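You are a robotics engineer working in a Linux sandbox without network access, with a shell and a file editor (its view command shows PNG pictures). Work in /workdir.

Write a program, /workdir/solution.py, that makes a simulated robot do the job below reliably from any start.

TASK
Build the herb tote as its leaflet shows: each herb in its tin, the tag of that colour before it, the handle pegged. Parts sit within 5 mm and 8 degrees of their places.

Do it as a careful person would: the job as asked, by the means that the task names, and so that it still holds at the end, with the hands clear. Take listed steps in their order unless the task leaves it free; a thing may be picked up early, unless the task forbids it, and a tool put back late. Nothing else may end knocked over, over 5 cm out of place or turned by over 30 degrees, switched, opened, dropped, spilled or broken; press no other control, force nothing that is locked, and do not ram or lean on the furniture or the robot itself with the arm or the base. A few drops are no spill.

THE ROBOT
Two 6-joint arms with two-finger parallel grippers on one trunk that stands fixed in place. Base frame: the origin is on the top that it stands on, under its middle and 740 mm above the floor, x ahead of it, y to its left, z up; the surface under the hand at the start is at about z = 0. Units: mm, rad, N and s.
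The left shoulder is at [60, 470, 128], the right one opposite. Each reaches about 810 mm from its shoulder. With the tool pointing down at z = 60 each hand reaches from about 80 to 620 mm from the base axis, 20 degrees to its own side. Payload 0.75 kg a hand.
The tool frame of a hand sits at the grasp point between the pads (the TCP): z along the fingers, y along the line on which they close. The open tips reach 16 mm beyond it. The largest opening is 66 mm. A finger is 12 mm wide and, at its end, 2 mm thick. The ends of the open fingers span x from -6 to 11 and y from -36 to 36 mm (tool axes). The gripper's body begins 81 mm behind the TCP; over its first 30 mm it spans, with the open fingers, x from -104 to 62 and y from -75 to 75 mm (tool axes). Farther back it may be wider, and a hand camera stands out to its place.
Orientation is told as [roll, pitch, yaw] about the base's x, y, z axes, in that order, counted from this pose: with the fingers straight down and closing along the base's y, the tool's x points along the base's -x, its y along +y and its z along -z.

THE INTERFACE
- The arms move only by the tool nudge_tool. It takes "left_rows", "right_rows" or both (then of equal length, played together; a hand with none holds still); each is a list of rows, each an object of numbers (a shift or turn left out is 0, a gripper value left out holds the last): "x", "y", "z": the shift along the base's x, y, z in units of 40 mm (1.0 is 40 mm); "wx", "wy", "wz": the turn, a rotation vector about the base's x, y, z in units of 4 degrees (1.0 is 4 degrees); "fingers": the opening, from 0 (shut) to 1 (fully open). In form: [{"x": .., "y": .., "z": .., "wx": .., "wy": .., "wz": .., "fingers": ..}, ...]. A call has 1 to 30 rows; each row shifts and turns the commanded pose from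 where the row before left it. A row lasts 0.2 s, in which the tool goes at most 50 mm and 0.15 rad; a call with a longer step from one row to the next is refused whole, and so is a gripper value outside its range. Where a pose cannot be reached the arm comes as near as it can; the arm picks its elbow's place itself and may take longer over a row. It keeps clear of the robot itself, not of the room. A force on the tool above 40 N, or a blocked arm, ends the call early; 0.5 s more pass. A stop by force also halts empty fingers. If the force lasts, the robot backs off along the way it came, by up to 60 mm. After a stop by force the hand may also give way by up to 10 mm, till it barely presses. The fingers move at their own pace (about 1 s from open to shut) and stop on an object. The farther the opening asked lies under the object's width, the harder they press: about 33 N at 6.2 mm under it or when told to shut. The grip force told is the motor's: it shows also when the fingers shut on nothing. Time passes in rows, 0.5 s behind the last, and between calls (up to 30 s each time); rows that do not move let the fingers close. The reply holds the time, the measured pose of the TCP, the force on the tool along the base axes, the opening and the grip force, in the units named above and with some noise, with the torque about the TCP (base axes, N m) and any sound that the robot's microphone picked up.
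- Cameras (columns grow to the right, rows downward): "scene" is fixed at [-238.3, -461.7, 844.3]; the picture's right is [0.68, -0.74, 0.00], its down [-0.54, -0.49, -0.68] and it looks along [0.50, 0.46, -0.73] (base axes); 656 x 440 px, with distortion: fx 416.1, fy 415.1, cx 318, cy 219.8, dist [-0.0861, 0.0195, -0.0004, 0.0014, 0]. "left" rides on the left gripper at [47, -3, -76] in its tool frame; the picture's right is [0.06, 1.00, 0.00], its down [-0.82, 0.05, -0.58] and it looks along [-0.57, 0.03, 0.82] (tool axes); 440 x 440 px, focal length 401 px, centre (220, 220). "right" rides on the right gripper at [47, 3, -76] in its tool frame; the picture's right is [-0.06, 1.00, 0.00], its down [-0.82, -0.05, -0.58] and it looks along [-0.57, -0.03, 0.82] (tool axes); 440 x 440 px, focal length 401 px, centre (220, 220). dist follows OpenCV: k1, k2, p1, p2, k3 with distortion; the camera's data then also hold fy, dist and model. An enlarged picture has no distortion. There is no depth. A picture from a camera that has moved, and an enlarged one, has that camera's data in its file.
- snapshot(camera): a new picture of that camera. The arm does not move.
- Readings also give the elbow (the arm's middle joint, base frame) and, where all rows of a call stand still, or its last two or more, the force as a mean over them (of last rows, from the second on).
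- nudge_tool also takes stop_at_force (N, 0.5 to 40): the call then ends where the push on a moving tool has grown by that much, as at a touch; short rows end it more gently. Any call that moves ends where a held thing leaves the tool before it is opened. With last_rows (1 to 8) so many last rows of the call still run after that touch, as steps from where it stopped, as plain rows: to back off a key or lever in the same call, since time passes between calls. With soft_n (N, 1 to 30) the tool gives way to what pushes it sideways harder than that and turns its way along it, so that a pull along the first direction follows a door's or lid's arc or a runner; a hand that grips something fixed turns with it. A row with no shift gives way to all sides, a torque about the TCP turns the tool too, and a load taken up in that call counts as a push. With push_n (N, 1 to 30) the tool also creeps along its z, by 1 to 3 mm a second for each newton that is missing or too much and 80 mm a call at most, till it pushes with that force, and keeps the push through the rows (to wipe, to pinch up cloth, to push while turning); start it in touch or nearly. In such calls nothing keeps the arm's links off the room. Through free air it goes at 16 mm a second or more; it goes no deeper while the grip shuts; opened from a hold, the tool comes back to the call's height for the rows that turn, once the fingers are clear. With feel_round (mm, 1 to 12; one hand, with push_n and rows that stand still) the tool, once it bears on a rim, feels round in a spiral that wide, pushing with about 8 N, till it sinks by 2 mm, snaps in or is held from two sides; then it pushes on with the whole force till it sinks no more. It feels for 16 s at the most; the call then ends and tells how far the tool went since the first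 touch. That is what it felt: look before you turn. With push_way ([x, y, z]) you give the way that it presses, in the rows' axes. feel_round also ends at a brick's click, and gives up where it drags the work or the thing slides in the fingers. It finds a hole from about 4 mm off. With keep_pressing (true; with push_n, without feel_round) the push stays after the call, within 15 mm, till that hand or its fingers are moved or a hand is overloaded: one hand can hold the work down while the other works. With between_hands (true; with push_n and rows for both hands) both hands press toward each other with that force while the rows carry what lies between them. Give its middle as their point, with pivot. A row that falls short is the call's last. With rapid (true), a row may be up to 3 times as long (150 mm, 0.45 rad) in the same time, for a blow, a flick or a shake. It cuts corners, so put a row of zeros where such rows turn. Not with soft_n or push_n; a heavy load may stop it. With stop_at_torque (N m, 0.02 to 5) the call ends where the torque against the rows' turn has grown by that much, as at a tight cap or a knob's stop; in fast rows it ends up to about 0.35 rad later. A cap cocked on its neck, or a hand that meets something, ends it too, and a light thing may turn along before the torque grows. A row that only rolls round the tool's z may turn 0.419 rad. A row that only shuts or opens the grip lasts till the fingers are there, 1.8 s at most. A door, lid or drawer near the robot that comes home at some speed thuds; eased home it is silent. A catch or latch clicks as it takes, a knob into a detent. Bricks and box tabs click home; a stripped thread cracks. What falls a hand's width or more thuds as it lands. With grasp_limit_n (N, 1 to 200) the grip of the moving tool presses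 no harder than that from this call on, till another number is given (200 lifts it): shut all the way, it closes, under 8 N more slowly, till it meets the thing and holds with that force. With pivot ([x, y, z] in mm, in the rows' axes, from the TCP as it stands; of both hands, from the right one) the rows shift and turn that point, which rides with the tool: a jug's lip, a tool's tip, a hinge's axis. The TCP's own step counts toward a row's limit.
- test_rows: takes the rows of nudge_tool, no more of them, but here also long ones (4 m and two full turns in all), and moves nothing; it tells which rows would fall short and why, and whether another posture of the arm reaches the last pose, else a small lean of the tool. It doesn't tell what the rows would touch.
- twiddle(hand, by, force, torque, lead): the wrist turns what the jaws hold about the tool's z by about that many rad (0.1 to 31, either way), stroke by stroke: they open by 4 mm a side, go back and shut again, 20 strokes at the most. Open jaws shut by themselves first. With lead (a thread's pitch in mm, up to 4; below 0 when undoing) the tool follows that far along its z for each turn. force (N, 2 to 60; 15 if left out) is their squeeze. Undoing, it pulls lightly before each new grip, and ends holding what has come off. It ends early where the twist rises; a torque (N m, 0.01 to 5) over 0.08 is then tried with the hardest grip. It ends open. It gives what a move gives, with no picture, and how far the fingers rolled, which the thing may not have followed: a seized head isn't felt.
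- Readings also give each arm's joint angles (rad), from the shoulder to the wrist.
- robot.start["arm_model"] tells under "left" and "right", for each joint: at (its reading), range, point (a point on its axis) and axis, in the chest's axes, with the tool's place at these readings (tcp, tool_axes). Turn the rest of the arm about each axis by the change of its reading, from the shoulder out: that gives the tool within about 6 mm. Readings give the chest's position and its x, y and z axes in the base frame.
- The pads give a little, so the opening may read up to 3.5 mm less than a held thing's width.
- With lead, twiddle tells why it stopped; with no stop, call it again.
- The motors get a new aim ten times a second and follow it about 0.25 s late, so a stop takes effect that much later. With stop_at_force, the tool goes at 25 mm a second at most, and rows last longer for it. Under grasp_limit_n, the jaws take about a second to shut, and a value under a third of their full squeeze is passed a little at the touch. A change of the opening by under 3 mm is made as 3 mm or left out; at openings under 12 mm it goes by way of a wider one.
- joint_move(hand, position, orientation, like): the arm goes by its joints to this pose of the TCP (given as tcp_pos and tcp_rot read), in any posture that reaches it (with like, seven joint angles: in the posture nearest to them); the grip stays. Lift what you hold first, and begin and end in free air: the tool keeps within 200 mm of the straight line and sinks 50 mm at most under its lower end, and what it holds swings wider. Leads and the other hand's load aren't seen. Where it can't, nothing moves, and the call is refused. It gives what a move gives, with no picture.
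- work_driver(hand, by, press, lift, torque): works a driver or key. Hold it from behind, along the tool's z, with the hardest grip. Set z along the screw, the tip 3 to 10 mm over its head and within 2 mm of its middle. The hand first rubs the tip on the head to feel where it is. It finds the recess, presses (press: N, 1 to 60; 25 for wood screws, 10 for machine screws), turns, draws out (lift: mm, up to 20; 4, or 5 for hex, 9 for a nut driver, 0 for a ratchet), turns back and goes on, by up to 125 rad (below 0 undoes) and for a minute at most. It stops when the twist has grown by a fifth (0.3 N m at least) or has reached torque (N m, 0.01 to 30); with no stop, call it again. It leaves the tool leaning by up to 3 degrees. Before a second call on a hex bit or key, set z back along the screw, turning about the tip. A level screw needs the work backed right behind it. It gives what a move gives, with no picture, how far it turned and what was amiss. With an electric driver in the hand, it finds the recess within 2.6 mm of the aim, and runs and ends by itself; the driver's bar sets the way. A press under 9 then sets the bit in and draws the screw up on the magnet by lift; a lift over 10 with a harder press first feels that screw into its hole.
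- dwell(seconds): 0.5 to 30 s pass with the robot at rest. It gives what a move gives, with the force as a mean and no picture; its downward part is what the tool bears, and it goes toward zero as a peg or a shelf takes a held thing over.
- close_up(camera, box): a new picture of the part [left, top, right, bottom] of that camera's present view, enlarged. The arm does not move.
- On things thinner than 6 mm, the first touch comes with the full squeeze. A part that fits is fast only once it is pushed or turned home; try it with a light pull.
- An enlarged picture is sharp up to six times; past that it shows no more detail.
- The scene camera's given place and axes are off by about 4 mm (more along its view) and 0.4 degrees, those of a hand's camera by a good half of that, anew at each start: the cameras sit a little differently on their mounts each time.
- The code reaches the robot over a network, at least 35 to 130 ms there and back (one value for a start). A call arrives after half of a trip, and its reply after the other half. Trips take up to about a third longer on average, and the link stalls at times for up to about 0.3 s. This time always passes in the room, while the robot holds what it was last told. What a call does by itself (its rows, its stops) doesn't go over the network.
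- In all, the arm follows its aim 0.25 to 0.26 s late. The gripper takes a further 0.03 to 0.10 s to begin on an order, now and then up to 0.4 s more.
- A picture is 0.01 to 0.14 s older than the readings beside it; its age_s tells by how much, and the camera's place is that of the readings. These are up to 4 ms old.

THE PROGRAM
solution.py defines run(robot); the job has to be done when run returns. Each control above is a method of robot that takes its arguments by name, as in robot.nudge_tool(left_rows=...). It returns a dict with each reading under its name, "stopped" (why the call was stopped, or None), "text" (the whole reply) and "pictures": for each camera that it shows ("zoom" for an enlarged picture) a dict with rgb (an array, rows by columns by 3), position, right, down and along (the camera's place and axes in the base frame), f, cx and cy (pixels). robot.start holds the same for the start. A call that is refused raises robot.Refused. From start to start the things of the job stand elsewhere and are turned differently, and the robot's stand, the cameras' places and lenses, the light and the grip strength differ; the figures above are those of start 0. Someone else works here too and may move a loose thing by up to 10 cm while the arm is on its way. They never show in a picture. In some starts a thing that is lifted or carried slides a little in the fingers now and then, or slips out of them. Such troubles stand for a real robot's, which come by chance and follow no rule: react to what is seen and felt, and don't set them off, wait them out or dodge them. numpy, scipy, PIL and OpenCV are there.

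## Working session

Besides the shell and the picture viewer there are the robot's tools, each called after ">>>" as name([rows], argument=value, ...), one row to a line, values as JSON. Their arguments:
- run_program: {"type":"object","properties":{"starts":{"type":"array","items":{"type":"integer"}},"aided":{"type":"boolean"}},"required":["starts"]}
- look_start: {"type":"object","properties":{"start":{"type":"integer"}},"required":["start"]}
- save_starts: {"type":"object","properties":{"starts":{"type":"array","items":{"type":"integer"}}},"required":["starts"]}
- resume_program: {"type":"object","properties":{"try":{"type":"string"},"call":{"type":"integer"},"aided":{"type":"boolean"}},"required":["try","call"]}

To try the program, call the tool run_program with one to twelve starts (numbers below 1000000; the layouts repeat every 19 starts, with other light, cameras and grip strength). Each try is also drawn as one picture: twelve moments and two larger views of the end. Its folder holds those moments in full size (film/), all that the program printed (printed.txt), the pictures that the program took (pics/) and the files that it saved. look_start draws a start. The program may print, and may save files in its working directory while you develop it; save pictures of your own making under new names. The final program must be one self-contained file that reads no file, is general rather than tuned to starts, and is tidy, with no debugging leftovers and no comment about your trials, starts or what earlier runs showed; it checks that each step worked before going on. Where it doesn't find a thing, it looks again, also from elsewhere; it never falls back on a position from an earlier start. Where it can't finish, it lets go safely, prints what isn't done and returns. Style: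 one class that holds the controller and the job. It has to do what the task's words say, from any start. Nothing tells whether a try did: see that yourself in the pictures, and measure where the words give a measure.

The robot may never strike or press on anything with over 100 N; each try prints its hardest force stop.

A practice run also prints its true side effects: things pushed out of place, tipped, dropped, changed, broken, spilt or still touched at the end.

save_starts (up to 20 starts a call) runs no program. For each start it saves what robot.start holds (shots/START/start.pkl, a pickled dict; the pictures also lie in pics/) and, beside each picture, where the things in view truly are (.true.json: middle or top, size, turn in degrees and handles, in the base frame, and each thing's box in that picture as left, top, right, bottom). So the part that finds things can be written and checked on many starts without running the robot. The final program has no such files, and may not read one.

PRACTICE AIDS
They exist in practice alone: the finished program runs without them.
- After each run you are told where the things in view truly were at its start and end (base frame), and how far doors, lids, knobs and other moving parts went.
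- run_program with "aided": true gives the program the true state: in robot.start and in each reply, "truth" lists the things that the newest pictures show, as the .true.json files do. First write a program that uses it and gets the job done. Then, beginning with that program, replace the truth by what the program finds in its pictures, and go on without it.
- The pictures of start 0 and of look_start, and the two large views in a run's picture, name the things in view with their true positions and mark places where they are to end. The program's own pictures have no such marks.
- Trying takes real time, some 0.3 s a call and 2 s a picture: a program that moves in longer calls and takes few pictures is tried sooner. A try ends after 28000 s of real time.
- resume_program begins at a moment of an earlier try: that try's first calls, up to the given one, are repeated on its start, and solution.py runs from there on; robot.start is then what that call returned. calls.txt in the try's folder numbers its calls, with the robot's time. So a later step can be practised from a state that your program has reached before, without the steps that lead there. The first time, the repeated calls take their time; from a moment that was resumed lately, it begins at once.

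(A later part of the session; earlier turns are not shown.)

```bash
cd /workdir; cat src/25_world.py src/50_plan.py
```

```text
    # ---------------------------------------------------------------- the world as solids

    def arm_solids(self, hand, q=None, opening=None):
        frames = self.links(hand, self.joints(hand) if q is None else q)
        return ([(hand, frames[link], solid) for link, solid in ARM_SOLIDS if link < 5]
                + hand_solids(frames[5], self.width[hand] if opening is None else opening))

    @staticmethod
    def fixed_solids():
        return ([("trunk", np.eye(4), solid) for solid in TRUNK]
                + [("foot", pose(SHOULDER[hand] * [1, 1, 0]), solid) for hand in HANDS for solid in FOOT])

    def part_solids(self, without=()):
        return [(name, self.where(name), solid) for name, part in self.parts.items()
                if name not in without for solid in part.shape.solids]

    def where(self, name):
        for hand, hold in self.held.items():
            if hold.name == name:
                return self.tool(hand) @ hold.grip
        return self.parts[name].pose

    def obstacles(self, hand, without=(), other_arm=True):
        """All that this arm has to keep clear of, apart from what it holds."""
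        without = list(without) + ([self.held[hand].name] if hand in self.held else [])
        room = [("room", np.eye(4), solid) for solid in [TABLE] + self.room]
        room += [("foot", pose(SHOULDER[side] * [1, 1, 0]), KEEP_OUT) for side in HANDS]
        return gather(self.part_solids(without) + self.fixed_solids() + room
                      + (self.arm_solids(OTHER[hand]) if other_arm else []))

    def load(self, hand):
        hold = self.held.get(hand)
        return apply(hold.grip, self.parts[hold.name].shape.dots) if hold else None

    def clearance(self, hand, q, world, balls, enough=25.0):
        """The least gap of the arm, at each set of joint angles, to the world and to itself."""
        frames = self.links(hand, np.atleast_2d(q))
        near = apply(frames[5], balls[:, :3])
        arm = [(apply(frames[link], part[:, :3]), part[:, 3] + 4) for link, part in ARM_BALLS[2:] if link < 5]
        points = np.concatenate([near] + [at for at, _ in arm], 1)
        gap = gaps(world, points, np.concatenate([balls[:, 3]] + [radius for _, radius in arm]), enough)
        for link, length, radius in ((1, 300, 42), (2, 235, 30)):
            local = apply(inverse(frames[link]), near)
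            local[..., 2] -= np.clip(local[..., 2], 0, length)
            gap = np.minimum(gap, 3 * ((np.linalg.norm(local, axis=-1) - balls[:, 3]).min(1) - radius + 4))
        return gap

    def route(self, hand, goal, world, balls):
        """Joint waypoints to a goal through free air, or None. Trees grow from both ends, ever closer to things."""
        reach = SWING + 0.6 * max(0.0, np.linalg.norm(balls[:, :3], axis=1).max() - 150)
        ends = np.array([self.joints(hand), goal])
        at_ends, margin, lane = self.clearance(hand, ends, world, balls), 18.0, 0.0

        def free_share(a, b):
            """How much of each straight way between two postures is free."""
            a, b = np.broadcast_arrays(a, b)
            counts, done = np.ceil(np.abs(b - a) @ reach / 18 + 1e-6), np.zeros(len(a))
            rows = np.arange(len(a))
            while len(rows):
                shares = np.minimum((done[rows, None] + np.arange(1, 7)) / counts[rows, None], 1)
                q = (a[rows, None] + shares[..., None] * (b - a)[rows, None]).reshape(-1, 6)
                beyond = np.maximum(np.abs(q[:, None] - ends) @ reach - lane, 0)
                needed = np.minimum(margin, (at_ends - 1 + 0.08 * beyond).min(1))
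                steps = (self.clearance(hand, q, world, balls, margin + 1) > needed).reshape(-1, 6).cumprod(1).sum(1)
                done[rows] += steps
                rows = rows[(steps == 6) & (done[rows] < counts[rows])]
            return np.minimum(done / counts, 1)

        def grow(tree, targets):
            """Extends a tree toward targets. Gives the new nodes' numbers and how far each got."""
            near = np.linalg.norm((tree.nodes - targets[:, None]) * reach, axis=-1).argmin(1)
            shares = free_share(tree.nodes[near], targets)[:, None]
            tree.nodes = np.vstack([tree.nodes, tree.nodes[near] + shares * (targets - tree.nodes[near])])
            tree.parents += list(near)
            return np.arange(-len(targets), 0) + len(tree.nodes), shares[:, 0]

        def branch(tree, node):
            return [tree.nodes[node]] + (branch(tree, tree.parents[node]) if node else [])

        def shortened(path):
            path, kept = np.vstack([np.linspace(a, b, 3)[:2] for a, b in zip(path, path[1:])] + [path[-1]]), [0]
            while kept[-1] < len(path) - 1:
                whole = np.flatnonzero(free_share(path[kept[-1]], path[kept[-1] + 1:]) == 1)
                kept.append(kept[-1] + 1 + whole.max(initial=0))
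            return path[kept]

        trees = [Record(nodes=end[None], parents=[0]) for end in ends]
        if free_share(ends[:1], ends[1:]) == 1:
            return ends[1:]
        for turn in range(90):
            tree, other = trees[turn % 2], trees[1 - turn % 2]
            margin, lane = np.clip(21 - turn / 3, 8, 18), np.clip(6 * turn - 20, 0, 70)
            q = tree.nodes[self.random.integers(len(tree.nodes), size=30)]
            shifted = pose(self.random.normal(size=(15, 3)) * 45 + 35 * Z) @ self.tool(hand, q[:15]) @ pose(-15 * Z)
            shifted[:2] = pose(50 * Z) @ self.tool(hand, q[0]), self.tool(hand, q[1]) @ pose(-50 * Z)
            q = np.vstack([self.solve(hand, shifted), q[15:] + self.random.normal(size=(15, 6)) * 45 / np.maximum(reach, 130)])
            q = self.random.permutation(q[self.leeway(hand, q) > 0.03])[:16]
            fresh, shares = grow(tree, q)
            fresh = fresh[np.argsort(-shares)[:8]]
            met, shares = grow(other, tree.nodes[fresh])
            if (shares == 1).any():
                path = branch(tree, fresh[shares.argmax()])[::-1] + branch(other, met[shares.argmax()])[1:]
                return shortened(shortened(path[::2 * (turn % 2) - 1])[::-1])[1:]
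        return None

    def travel(self, hand, goal):
        """Goes to a set of joint angles through free air, slower where it is tight. Tells whether it got there."""
        world, balls = self.obstacles(hand), hand_balls(self.width[hand], self.load(hand))
        path = self.route(hand, goal, world, balls)
        if path is None:
            return False
        path = np.vstack([np.linspace(a, b, int(np.abs(b - a) @ SWING / 30) + 2)[1:]
                          for a, b in zip([self.joints(hand), *path], path)])
        gap = np.pad(self.clearance(hand, path, world, balls), 2, "edge")
        return self.follow(hand, path, np.clip(1.7 * np.min([gap[k:k + len(path)] for k in range(5)], 0), 14, 40))

    # ---------------------------------------------------------------- planning

    def seat(self, name):
        """The pose in which a part belongs, as its base stands now."""
        place = PLACES[name]
        frames = [self.where(base) @ pose(place.feature) for base in place.base]
        if len(frames) == 2:
            along, middle = unit(frames[1][:3, 3] - frames[0][:3, 3]), (frames[0][:3, 3] + frames[1][:3, 3]) / 2
            across, foot = unit(np.cross(Z, along)), np.mean([self.where(base)[:3, 3] for base in place.base], 0)
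            upright = middle - np.cross(across, Z) * (np.cross(across, Z) @ (middle - foot))
            frames = [pose(upright, np.c_[along, across, np.cross(along, across)])]
        return frames[0] @ pose(place.at)

    def goal(self, name):
        """The poses in which a part may end, and the ways there as moves of those poses."""
        place, seat = PLACES[name], self.seat(name)
        ways = [Record(moves=seat @ way.moves @ inverse(seat), cost=way.cost) for way in place.ways]
        return Record(seats=seat @ place.turns, costs=np.zeros(len(place.turns)), ways=ways)

    def parking(self, name, near, count=14):
        """A goal on free patches of the table, where a part lies as it does now or else as it is apt to."""
        model, world = self.parts[name].shape, self.obstacles("left", [name], other_arm=False)
        rests = [spin(turn) for turn, lift, _ in model.rests[:1 if name in TINS + HERBS else None] if not lift]
        turns = [self.where(name)[:3, :3]] * (not self.holder_of(name) and name not in BOARDS) + rests
        turns = np.resize(turns if self.bold else turns[0], (2500, 3, 3))
        frames = pose(np.c_[self.random.uniform(*PARKING, (2500, 2)), np.zeros(2500)], about(Z, np.arange(2500)) @ turns)
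        frames = frames @ pose(-model.middle)
        frames[:, 2, 3] -= apply(frames, model.corners)[..., 2].min(1)
        dots, world.planes[world.high[:, 2] <= 0, :, 3] = apply(frames, model.dots[::len(model.dots) // 60 + 1]), 1e6
        room = gaps(world, dots, 0, 60.0) - 999 * ((dots[..., :2] < PARKING[0]) | (dots[..., :2] > PARKING[1])).any((1, 2))
        best = np.argsort(0.04 * np.linalg.norm(dots.mean(1) - near, axis=1) - room)[:count * (1 + self.bold)]
        best = best[room[best] > 6]
        require(len(best), "there is no room to set it down")
        return Record(seats=frames[best], costs=np.zeros(len(best)),
                      ways=[Record(moves=pose(np.outer((50, 20, drop), Z)), cost=2 * drop) for drop in (0, 4)])

    def stopover(self, name):
        """A goal on the table, each seat at the cost for one hand alone to take a part from there to its place."""
        goal, grasps, costs = self.parking(name, self.seat(name)[:3, 3], 200), grasps_of(kind_of(name)), []
        seats = self.random.permutation(goal.seats)[:40]
        for hand in HANDS:
            ends = self.placings(hand, name, grasps, self.goal(name))[0] - grasps.cost
            rows = np.argsort(ends + 2 * self.random.random(len(ends)))[:100]
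            costs.append([min(self.pickings(hand, name, chosen_rows(grasps, rows), seat)[0] + ends[rows]) for seat in seats])
        best = np.argsort(np.min(costs, 0))[:16]
        return Record(seats=seats[best], costs=STOPOVER + np.min(costs, 0)[best], ways=goal.ways)

    def strain(self, hand, q):
        """How awkward postures are: stretched, folded, straight at the wrist or near a limit."""
        leeway = self.leeway(hand, q)
        excess = np.stack([1.0 - q[..., 2], q[..., 2] - 2.3, 0.7 - q[..., 4], 0.6 - 2 * leeway]) / 0.3
        return np.where(leeway > 0.07, (np.maximum(excess, 0) ** 2).sum(0), np.inf)

    def effort(self, hand, world, stops, widths):
        """What it costs to pass through stops, each given as tool poses and the fingers' play about the part.

        It costs more where the hand has failed before at a pose like the first stop.
        """
        postures = [self.solve(hand, tools) for tools, _ in stops]
        cost, least = np.max([self.strain(hand, q) for q in postures], 0), np.full(len(widths), 14.0)
        for setback in self.setbacks[hand]:
            cost += SETBACK * np.exp(-(((stops[0][0] - setback) / (0.7, 0.7, 0.7, 30)) ** 2).sum((1, 2)))
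        for q, (_, play) in zip(postures, stops):
            for width in np.unique(widths):
                rows = np.flatnonzero(np.isfinite(cost) & (widths == width) & (least > 1))
                if len(rows):
                    balls = hand_balls(min(width + play, FULL_OPENING))
                    least[rows] = np.minimum(least[rows], self.clearance(hand, q[rows], world, balls, 14))
        return np.where(least > 1, cost + 32 / np.maximum(least, 1) ** 2, np.inf)

    def workspace(self, hand, name):
        """What a hand has to keep clear of at close quarters with a part. A bold one may graze all but the robot."""
        world = self.obstacles(hand, [name], other_arm=False)
        world.planes[np.isin(world.owners, [herb for herb in HERBS if herb in self.built]), :, 3] += LEAVES_GIVE
        world.planes[~np.isin(world.owners, ("trunk", "foot")), :, 3] += GRAZE * self.bold
        return world

    def pickings(self, hand, name, grasps, frame):
        """For each grasp: the cost of picking the part up that way from a pose, the fingers' play and their skew."""
        world, costs = self.workspace(hand, name), []
        sunk = np.clip(-apply(frame, self.parts[name].shape.corners)[:, 2].min(), 0, 4)
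        world.planes[world.high[:, 2] <= 0, :, 3] += sunk
        manners = [(play, 0) for play in PLAYS] + [(PLAYS[1], skew) for skew in (-SKEW, SKEW) if name == "handle"]
        for play, skew in manners:
            tools = skewed(frame, skew) @ grasps.tool
            stops = [(tools @ pose(-back * Z), play) for back in (0, 18, STANDOFF + grasps.depth[0])]
            stops.append((pose(LIFT * Z) @ tools, 0))
            costs.append(self.effort(hand, world, stops, grasps.span) + 128 / play ** 2 + 30 * abs(skew))
        return np.min(costs, 0) + grasps.cost, *np.array(manners)[np.argmin(costs, 0)].T

    def placings(self, hand, name, grasps, goal):
        """For each grasp: the cost of setting the part in its place, with the numbers of the best way and seat."""
        world, count = self.workspace(hand, name), len(grasps.tool)
        tools, widths = (goal.seats[:, None] @ grasps.tool).reshape(-1, 4, 4), np.tile(grasps.span, len(goal.seats))
        keys = (tools.reshape(-1, 16) @ np.cos(np.arange(16)) + widths).round(8)
        _, first, back = np.unique(keys, return_index=True, return_inverse=True)
        costs = []
        for way in goal.ways:
            stops = [(way.moves[-1] @ tools[first] @ pose(-away * Z), RELEASE)
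                     for away in (0, 18, RETREAT + grasps.depth[0])]
            stops += [(move @ tools[first], 0) for move in way.moves[:-1]]
            costs.append(self.effort(hand, world, stops, widths[first])[back] + way.cost + np.repeat(goal.costs, count))
        costs = np.reshape(costs, (-1, count))
        extra = grasps.cost + LONG_LEVER * (np.abs(grasps.tool[:, 0, 3]) > 95)
        return costs.min(0) + extra, np.divmod(costs.argmin(0), len(goal.seats))

    def crowding(self, grasp, others):
        """What it costs a second hand to take each of some grasps while the first holds, and then leaves, the part."""
        poses = [(grasp.tool @ pose(-back * Z), grasp.span + RELEASE) for back in (0, 20, RETREAT)] + [(grasp.tool, grasp.width)]
        world, least = gather([entry for each in poses for entry in hand_solids(*each)]), np.full(len(others.tool), 14.0)
        dots = np.vstack([apply(tool, hand_balls(opening)[:2 * len(FINGER_DOTS), :3]) for tool, opening in poses])
        wide = others.span + PLAYS[0]
        for back, openings in [(0, others.width)] + [(back, wide) for back in (0, 12, 30, STANDOFF)]:
            tools, rows = others.tool @ pose(-back * Z), np.flatnonzero(least > 2.5)
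            least[rows] = np.minimum(least[rows], hand_gaps(world, tools[rows], openings[rows], 14))
            for opening in np.unique(openings[least > 2.5]) if back == 0 else ():
                rows = np.flatnonzero((least > 2.5) & (openings == opening))
                fingers = gather(hand_solids(np.eye(4), opening)[-2 * len(FINGER):])
                least[rows] = np.minimum(least[rows], gaps(fingers, apply(inverse(tools[rows]), dots), 0, 14))
        return np.where(least > 2.5, 70 / np.maximum(least, 1) ** 2, np.inf)

    def meeting(self, name, giver, given, taken):
        """The cost and the part's pose of the best handover between two grasps, high over the table."""
        taker, count, model = OTHER[giver], 1500, self.parts[name].shape
        turns = Rotation.random(count, random_state=2).as_matrix()
        if len(model.outline) and model.size[0] > 30:
            turns = spin(self.random.normal(size=(count, 3)) * (0.25, 0.25, 0)) @ about(Z, np.arange(count))
        middle = (given.tool[:3, 3] + taken.tool[:3, 3]) / 2
        frames = pose(self.random.uniform((200, -110, 270), (420, 110, 430), (count, 3)), turns) @ pose(-middle)
        stops = [(hand, frames @ grasp.tool @ pose(-back * Z)) for hand, grasp in ((giver, given), (taker, taken))
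                 for back in (0, STANDOFF + grasp.depth)]
        postures = [self.solve(hand, tools) for hand, tools in stops]
        cost = sum(self.strain(hand, q) for (hand, _), q in zip(stops, postures)) / 2
        cost += 6 * np.linalg.norm(((model.middle - middle) @ turns.transpose(0, 2, 1))[:, :2], axis=1) / 100
        world = self.obstacles(giver, [name], other_arm=False)
        for k in np.argsort(cost)[:25]:
            if not np.isfinite(cost[k]):
                break
            load = apply(inverse(given.tool), model.dots)
            links = gather(self.arm_solids(giver, postures[0][k])[:7] + self.arm_solids(giver, postures[1][k])[:7])
            taking = np.array([postures[2][k], postures[3][k]])
            if min(self.clearance(giver, postures[0][k], world, hand_balls(given.width, load)).min(),
                   self.clearance(giver, postures[1][k], world, hand_balls(FULL_OPENING)).min(),
                   self.clearance(taker, taking, world, hand_balls(FULL_OPENING)).min(),
                   self.clearance(taker, taking, links, hand_balls(FULL_OPENING)).min()) > 20:
                return cost[k], frames[k]
        return np.inf, None

    def best_few(self, costs, count):
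        """The cheapest rows, with chance deciding between much alike ones."""
        rows = np.argsort(costs + 0.7 * self.random.random(len(costs)))[:count]
        return rows[np.isfinite(costs[rows])]

    def plan(self, name, goal):
        """The cheapest chain of (hand, grasp) that takes a part from where it is to its goal, or one of infinite cost."""
        grasps, holder = grasps_of(kind_of(name)), self.holder_of(name)
        ends = {hand: self.placings(hand, name, grasps, goal)[0] for hand in HANDS}
        chains = []
        for hand in [holder] if holder else HANDS:
            if holder:
                firsts, costs = self.present_grasp(hand), np.zeros(1)
                last = self.placings(hand, name, firsts, goal)[0]
            else:
                firsts, last = Record(**vars(grasps)), ends[hand] - grasps.cost
                costs, firsts.play, firsts.skew = self.pickings(hand, name, grasps, self.where(name))
            k = np.argmin(costs + last)
            chains.append(Record(cost=costs[k] + last[k], steps=[(hand, chosen_rows(firsts, k))], done=True))
            chains += [Record(cost=costs[k], steps=[(hand, chosen_rows(firsts, k))], done=False)
                       for k in self.best_few(costs, 8)]
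        best = min((chain for chain in chains if chain.done), key=lambda chain: chain.cost)
        chains = [chain for chain in chains if not chain.done]
        for _ in range(2):
            finished, onward = [], []
            for chain in sorted(chains, key=lambda chain: chain.cost)[:24]:
                taker = OTHER[chain.steps[-1][0]]
                if chain.cost + HANDOVER + min(ends[hand].min() for hand in HANDS) >= best.cost:
                    break
                rows = np.r_[self.best_few(ends[taker], 90), self.best_few(0.15 * grasps.cost, 70)]
                crowding = chain.cost + HANDOVER + self.crowding(chain.steps[-1][1], chosen_rows(grasps, rows))
                for group, costs in ((finished, crowding + ends[taker][rows]), (onward, crowding + grasps.cost[rows])):
                    group += [Record(cost=costs[k], steps=chain.steps + [(taker, chosen_rows(grasps, rows[k]))])
                              for k in self.best_few(costs, 4)]
            for chain in sorted(finished, key=lambda chain: chain.cost)[:20]:
                chain.meetings = []
                for (giver, given), (_, taken) in zip(chain.steps, chain.steps[1:]):
                    cost, frame = self.meeting(name, giver, given, taken) if chain.cost < best.cost else (0, None)
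                    chain.cost, chain.meetings = chain.cost + cost, chain.meetings + [frame]
                best = chain if chain.cost < best.cost else best
            chains = onward
        best.goal = goal
        return best

    def next_leg(self, name):
        """The best chain toward a part's place: all the way, or to a stopover on the table."""
        for self.bold in (False, True):
            chain = self.plan(name, self.goal(name))
            chain.final = True
            if not self.holder_of(name) and chain.cost > STOPOVER + 6:
                detour = self.plan(name, self.stopover(name))
                chain, detour.final = min(chain, detour, key=lambda each: each.cost), False
            if chain.cost < 30:
                break
        return chain

    def pair_up(self, names):
        """Lets two like parts trade their places in the tote if that makes them easier to put in."""
        costs = []
        for _ in range(2):
            costs.append(sum(min(self.plan(name, self.goal(name)).cost, 30) for name in names))
            self.parts.update(zip(names, [self.parts[name] for name in names[::-1]]))
        if costs[1] < costs[0]:
            self.parts.update(zip(names, [self.parts[name] for name in names[::-1]]))

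    def holder_of(self, name):
        return next((hand for hand, hold in self.held.items() if hold.name == name), None)

    def present_grasp(self, hand):
        hold = self.held[hand]
        return Record(tool=inverse(hold.grip)[None], cost=np.zeros(1),
                      **{key: np.array([getattr(hold.grasp, key)]) for key in ("width", "span", "depth")})
```

```bash
cd /workdir; cat src/60_handle.py
```

```text
    # ---------------------------------------------------------------- taking and passing

    def approach(self, hand, tool):
        """Travels to a tool pose, with the other hand out of the way."""
        self.rest(OTHER[hand])
        require(any(self.travel(hand, self.solve(hand, tool)) for _ in range(2)), "no free way was found")

    def advance(self, hand, goal, way):
        """Goes one way to a tool pose, in steps so short that a touch stays light. Tells how far it fell short."""
        short, before = (goal - self.tool(hand))[:3, 3] @ way, np.inf
        while 1 < short < before - 2:
            self.glide(hand, pose(-max(short - 8, 0) * way) @ goal, 6, learn=0)
            short, before = (goal - self.tool(hand))[:3, 3] @ way, short
        return short

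    def grasp(self, name, hand, grasp):
        """Shuts a hand on a part, steering by its own camera. Draws back if that fails.

        The handle looks much the same when rolled by a quarter turn, so its width in the fingers has the last word.
        """
        def tool_at(back):
            return skewed(self.where(name), skew) @ grasp.tool @ pose(-back * Z)

        play, skew = getattr(grasp, "play", PLAYS[0]), getattr(grasp, "skew", 0)
        opening, tips = min(grasp.span + play, FULL_OPENING), 12 * Z[None]
        start = tool_at(STANDOFF + grasp.depth)
        self.set_fingers(hand, min(opening, self.width[hand]))
        self.approach(hand, start)
        self.set_fingers(hand, opening)
        try:
            for back in np.linspace(STANDOFF + grasp.depth, 20, 3 if grasp.depth else 2):
                self.glide(hand, tool_at(back))
                self.settle(hand, tool_at(back), tips, 1.5, 3)
                body, views = self.tracked(name), [self.look(hand)]
                self.fit([body], views)
                require(body.support > 0.35 if body.seen > 20
                        else body.support > 0.6 and body.seen > 8 or self.colour_fits(name, views), "it has moved")
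                if body.support > 0.45 and body.seen > 12:
                    self.note({name: body.pose})
            self.settle(hand, tool_at(20), tips, 0.8, 4, tool_at(0)[:3, 2])
            require(self.advance(hand, tool_at(0), tool_at(0)[:3, 2]) < 7 and self.settle(hand, tool_at(0), tips, 1.0, 3) < 4,
                    "the fingers met something")
            self.set_fingers(hand, 0, GRIP.get(kind_of(name).split()[-1], 200))
            require(abs(self.width[hand] + 1 - grasp.width) < min(5, 0.5 * grasp.width + 0.5), "the fingers missed it")
        except RuntimeError:
            self.setbacks[hand].append(start @ pose((STANDOFF + grasp.depth) * Z))
            self.set_fingers(hand, opening)
            self.glide(hand, start)
            raise
        if name == "handle" and abs(self.width[hand] + 1 - grasp.width) > 2.5 and not self.is_threaded():
            other_side = SHAPES[name].size[1:].sum() - grasp.width
            skew, grasp = skew + np.pi / 2, Record(**{**vars(grasp), "width": other_side, "span": other_side})
        grip = inverse(self.tool(hand)) @ self.where(name) @ pose(rotation=about(X, skew))
        return Record(name=name, grip=grip, grasp=grasp, width=self.width[hand])

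    def let_go(self, hand):
        """Opens a hand, as wide as there is room, and draws it back."""
        hold = self.held[hand]
        if hold.name != "handle" or not self.is_threaded():
            self.relax(hand)
        self.parts[hold.name].pose = self.where(hold.name)
        openings = hold.grasp.span + RELEASE + np.array([10, 5, 0])
        room = hand_gaps(self.obstacles(hand), np.array([self.tool(hand)] * 3), openings)
        del self.held[hand]
        self.set_fingers(hand, openings[np.argmax(np.minimum(room, 5))])
        self.glide(hand, self.tool(hand) @ pose(-(RETREAT + hold.grasp.depth) * Z))

    def check_hold(self, hand):
        hold = self.held[hand]
        if self.width[hand] < max(hold.width - 6, 0.4 * hold.width):
            self.lose(hold.name)
            del self.held[hand]
            self.set_fingers(hand, hold.grasp.width)
            require(False, "it slipped out of the fingers")

    def pick(self, name, hand, grasp):
        self.held[hand] = self.grasp(name, hand, grasp)
        self.glide(hand, pose(LIFT * Z) @ self.tool(hand))
        self.check_hold(hand)

    def hand_over(self, name, taker, grasp, frame):
        giver = OTHER[taker]
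        self.approach(giver, frame @ inverse(self.held[giver].grip))
        self.check_hold(giver)
        require(self.measure([name], self.observe([name], self.middle(name)[None], 0.4)), "it was lost from sight")
        self.held[taker] = self.grasp(name, taker, grasp)
        self.let_go(giver)
        self.check_hold(taker)

    def carry(self, name, chain):
        """Picks a part up, unless it is held, and passes it on as planned. Gives the hand that has it in the end."""
        require(chain.cost < np.inf, "no way to hold it was found")
        hand, grasp = chain.steps[0]
        if hand not in self.held:
            self.pick(name, hand, grasp)
        for number, (hand, grasp) in enumerate(chain.steps[1:]):
            self.hand_over(name, hand, grasp, chain.meetings[number])
        return hand

    # ---------------------------------------------------------------- placing

    def best_placing(self, name, hand, goal):
        """The numbers of the way and the seat that suit a part as it sits in the fingers."""
        cost, (way, seat) = self.placings(hand, name, self.present_grasp(hand), goal)
        require(np.isfinite(cost[0]), "it sat badly in the fingers")
        return way[0], seat[0]

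    def set_down(self, name, chain):
        """Takes a part to a place on the table and stands it there, as level as it can be measured to be."""
        hand, goal = self.carry(name, chain), chain.goal
        for look in (True, False):
            way, seat = self.best_placing(name, hand, goal)
            tools = goal.ways[way].moves @ goal.seats[seat] @ inverse(self.held[hand].grip)
            self.approach(hand, tools[0])
            self.check_hold(hand)
            if look:
                self.measure([name], self.observe([name], self.middle(name)[None], 0.6))
        self.glide(hand, pose(8 * Z) @ tools[-1])
        self.advance(hand, tools[-1], -Z)
        self.let_go(hand)

    def set_aside(self, name):
        for self.bold in (False, True):
            chain = self.plan(name, self.parking(name, self.middle(name)))
            if chain.cost < 30:
                break
        self.set_down(name, chain)

    def fetch(self, name):
        """Gets a part into a hand that can put it in its place, by way of the table if that is easier. Gives the hand."""
        chain = self.next_leg(name)
        if not chain.final:
            self.set_down(name, chain)
            self.locate(name)
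            chain = self.plan(name, self.goal(name))
        return self.carry(name, chain)

    def put(self, name, hand):
        """Carries a part to its place in the tote, fits it in and lets go. Backs out if it will not go in."""
        place, hold = PLACES[name], self.held[hand]
        for _ in range(3):
            way, turn = self.best_placing(name, hand, self.goal(name))
            way, hold.grip = place.ways[way], hold.grip @ inverse(place.turns[turn])
            self.approach(hand, self.seat(name) @ way.moves[0] @ inverse(hold.grip))
            if self.line_up(name, hand, way.stages[0].spots, 1.0) < 8:
                break
        insert = self.thread if name == "handle" else self.insert
        for number, stage in enumerate(way.stages):
            try:
                require(any(insert(name, hand, stage, spread) for spread in (0.4, 0.6, 0.8, 1, 1.3, 1)),
                        "it would not go in")
            except RuntimeError:
                self.setbacks[hand].append(self.seat(name) @ way.moves[-1] @ inverse(hold.grip))
                if name == "handle" and hand not in self.held:
                    self.glide(hand, self.tool(hand) @ pose(-RETREAT * Z), 10, learn=0)
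                    raise
                for begun in way.stages[number::-1] if name == "handle" else ():
                    self.unthread(hand, begun)
                for move in way.moves[1::-1]:
                    self.glide(hand, self.seat(name) @ move @ inverse(hold.grip), 10, learn=0)
                raise
        if name == "handle":
            self.shuffle(hand)
        self.let_go(hand)
        if name != "handle":
            self.parts[name].pose = self.seat(name)

    def line_up(self, name, hand, spots, error, loose=0 * Z):
        """Measures a held part against its base, to so small an error. Tells how much they were off."""
        def offset():
            return inverse(self.seat(name)) @ self.where(name)

        self.check_hold(hand)
        before, names = offset(), [name, *PLACES[name].base]
        for share in (1, 0.3):
            seen = self.measure(names + ["floor"], self.observe(names, apply(self.where(name), spots), share * error, loose))
            if name in seen and seen.keys() & names[1:]:
                break
        require(name in seen, "it was lost from sight")
        require(seen.keys() & names[1:], "its place was lost from sight")
        return np.linalg.norm(step_between(before, offset()) * np.repeat([1, 60], 3))

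    def insert(self, name, hand, stage, spread):
        """One try at lowering a part into its place: measures, pecks at each opening and pushes. Tells whether it went in."""
        place, hold = PLACES[name], self.held[hand]
        up, size = self.seat(name)[:3, 2], np.abs(stage.spots).max() + 30

        def tool_at(distance, aside=0 * Z, turn=0.0):
            return pose(aside) @ self.seat(name) @ pose(distance * Z, about(Z, turn)) @ inverse(hold.grip)

        def shifts():
            """Where the part's spots are, from where they belong."""
            return apply(self.where(name), stage.spots) - apply(self.seat(name), stage.spots)

        def sideways():
            return np.cross(np.cross(up, shifts().mean(0)), up)

        def heights():
            """How far the part's spots have yet to go, as the cameras see it."""
            self.check_hold(hand)
            views = self.glance(self.surroundings(name, apply(self.where(name), stage.spots)))
            self.measure([name, *place.base, "floor"], views)
            return shifts() @ up

        for _ in range(3):
            self.glide(hand, tool_at(stage.hover))
            self.settle(hand, tool_at(stage.hover), apply(hold.grip, stage.spots), 2, 4, up)
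            if self.line_up(name, hand, stage.spots, 0.15 + 0.25 * place.play, up) < 6:
                break
        aside = 0 * Z
        for mouth in stage.mouths:
            for peck in range(5):
                stray = spread * min(peck, 2) / 2 * self.random.normal(size=4)
                self.peck(hand, tool_at(mouth, aside + np.cross(up, stray[:3]), stray[3] / size),
                          apply(hold.grip, stage.spots), up, 0.5 * place.play)
                if (shifts() @ up).mean() < mouth - 3.2 and self.advance(hand, tool_at(mouth - 5, sideways()), -up) < 2.5:
                    ahead = heights()
                    if ahead.max() < mouth - 2 and np.ptp(ahead) < 6:
                        aside = sideways() / 2
                        break
                    if len(ahead) > 2:
                        caught = np.linalg.lstsq(stage.spots, ahead - ahead.mean())[0]
                        aside = aside - 0.9 * self.seat(name)[:3, :3] @ unit(caught)
            else:
                return False
        for _ in range(3):
            short, ahead = self.advance(hand, tool_at(stage.end - 1, aside), -up), heights()
            if ahead.max() < stage.end + 2.5 or short > 4:
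                break
        return ahead.max() < stage.end + 4

    def peck(self, hand, tool, spots, back, within):
        """Takes spots of a held part from just before to a little beyond where they are at a tool pose.

        Joints stick and slip, so where one of them alone moves the spots nearly that way, the others hold still.
        """
        q, spot = self.solve(hand, tool), apply(tool, spots.mean(0))
        jacobian = self.jacobian(hand, q, spot)
        rates = back @ jacobian[:3]
        shares = np.abs(rates) / np.linalg.norm(jacobian.T * np.repeat([1, 80], 3), axis=1)
        alone = np.eye(6)[shares.argmax()] / rates[shares.argmax()]
        step = alone if shares.max() > 0.9 else np.linalg.solve(jacobian, np.r_[back, 0 * Z])
        gate = self.tool(hand, q + 4.5 * step)
        self.glide(hand, gate, 8)
        self.settle(hand, gate, spots, within, 9, unit(jacobian[:3] @ step))
        ahead = (apply(self.tool(hand), spots.mean(0)) - spot) @ back
        self.follow(hand, [self.joints(hand) - (ahead + 6.5) * step], 4, learn=0)

    # ---------------------------------------------------------------- the handle between its boards

    def lean(self, board):
        """How far an end board's hole is, along the tote, from where it would be upright."""
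        return apply(inverse(self.seat("handle")) @ self.where(board), HOLE_Z * Z)[0] - PLACES[board].at[0]

    def slide(self, hand, stage, distance, within, aside=0 * Z):
        """Takes the held handle to a distance along a stage. Gives the tool's pose there."""
        start, grip = self.seat("handle") @ stage.start, self.held[hand].grip
        tool = pose(aside) @ start @ pose(distance * stage.back) @ inverse(grip)
        self.glide(hand, tool, 7, learn=0)
        self.settle(hand, tool, apply(grip, stage.spots), within, 3, start[:3, :3] @ stage.back)
        return tool

    def unthread(self, hand, stage):
        """Draws the handle back to where it waits before a stage, in measured steps, lest it drag the tote along."""
        reached = (inverse(self.seat("handle") @ stage.start) @ self.where("handle"))[:3, 3] @ stage.back
        for distance in np.linspace(reached, stage.hover, int(abs(stage.hover - reached) / 20) + 2):
            self.slide(hand, stage, distance, 1.0)
            self.measure(["handle", *BOARDS, "floor"], self.glance(self.surroundings("handle", self.key_spots("handle"))))

    def thread(self, name, hand, stage, spread):
        """One try at getting an end of the handle through a board. Tells whether it went in.

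        The board leans away from a touch, so the end creeps on in small circles till it can lean no farther.
        """
        mouth, back = stage.mouths[0], (self.seat(name) @ stage.start)[:3, :3] @ stage.back

        def depth():
            """How far the end has passed the board's face, as that leans now."""
            ahead = (apply(self.where(name), stage.spots[0]) - apply(self.seat(name) @ stage.start, stage.spots[0])) @ back
            return mouth + self.lean(stage.board) * (self.seat(name)[:3, 0] @ back) - ahead

        for _ in range(4):
            self.slide(hand, stage, stage.hover, 1.0)
            if self.line_up(name, hand, stage.spots, 0.4) < 3:
                break
        for step, distance in enumerate(np.arange(stage.hover + depth() + 2.5, mouth - 10, -2.5)):
            aside = min(0.5 * step, 1.5) * spread * about(back, 2.4 * step) @ unit(np.cross(back, Z))
            self.slide(hand, stage, distance, 0.6, aside)
        for distance in (mouth - 12, *np.linspace(mouth - 22, stage.end, int((mouth - stage.end) / 25) + 1)):
            self.advance(hand, self.slide(hand, stage, distance, 1.2), -back)
            self.line_up(name, hand, stage.spots[:1], 1.0)
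            if depth() < (mouth - distance) / 2 - 3.5:
                return False
        return True

    def handle_shift(self):
        return apply(inverse(self.seat("handle")), self.middle("handle"))[0]

    def peg_room(self):
        """The least gap that the head of a peg yet to go in will have to its board."""
        extras = [side * (self.handle_shift() - self.lean(board)) for side, board in zip((-1, 1), BOARDS)]
        return HEAD_GAP + min((extra for extra, peg in zip(extras, PEGS) if peg not in self.built), default=0)

    def is_threaded(self):
        ends = apply(inverse(self.seat("handle")) @ self.where("handle"), PEG_HOLES)
        return (np.abs(ends) < (195, 5, 6)).all()

    def shuffle(self, hand):
        """Works the threaded handle to and fro in ever shorter strokes, which leaves the boards upright and it centred."""
        def tool_at(shift):
            return self.seat("handle") @ pose((shift, 0, 1.25)) @ inverse(self.held[hand].grip)

        for _ in range(3):
            self.measure(["handle", *BOARDS, "floor"], self.observe(["handle", *BOARDS], self.key_spots("handle"), 0.5))
            if abs(self.handle_shift()) < 1.2 and self.peg_room() > 1.7 and max(map(abs, map(self.lean, BOARDS))) < 3.5:
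                break
            for shift in STROKES:
                self.glide(hand, tool_at(shift), 8, learn=0)
            self.settle(hand, tool_at(0), apply(self.held[hand].grip, PEG_HOLES), 1.0, 3)

    def even_out(self):
        """Takes hold of the threaded handle to centre it."""
        self.align("handle")
        strokes = Record(moves=pose(np.outer((-10, 10, 0), self.where("handle")[:3, 0])), cost=0)
        chain = self.plan("handle", Record(seats=self.where("handle")[None], costs=np.zeros(1), ways=[strokes]))
        require(chain.cost < np.inf, "no way to hold it was found")
        hand, grasp = chain.steps[0]
        self.held[hand] = self.grasp("handle", hand, grasp)
        self.shuffle(hand)
        self.let_go(hand)
        for peg in set(PEGS).intersection(self.built):
            self.parts[peg].pose = self.seat(peg)
```

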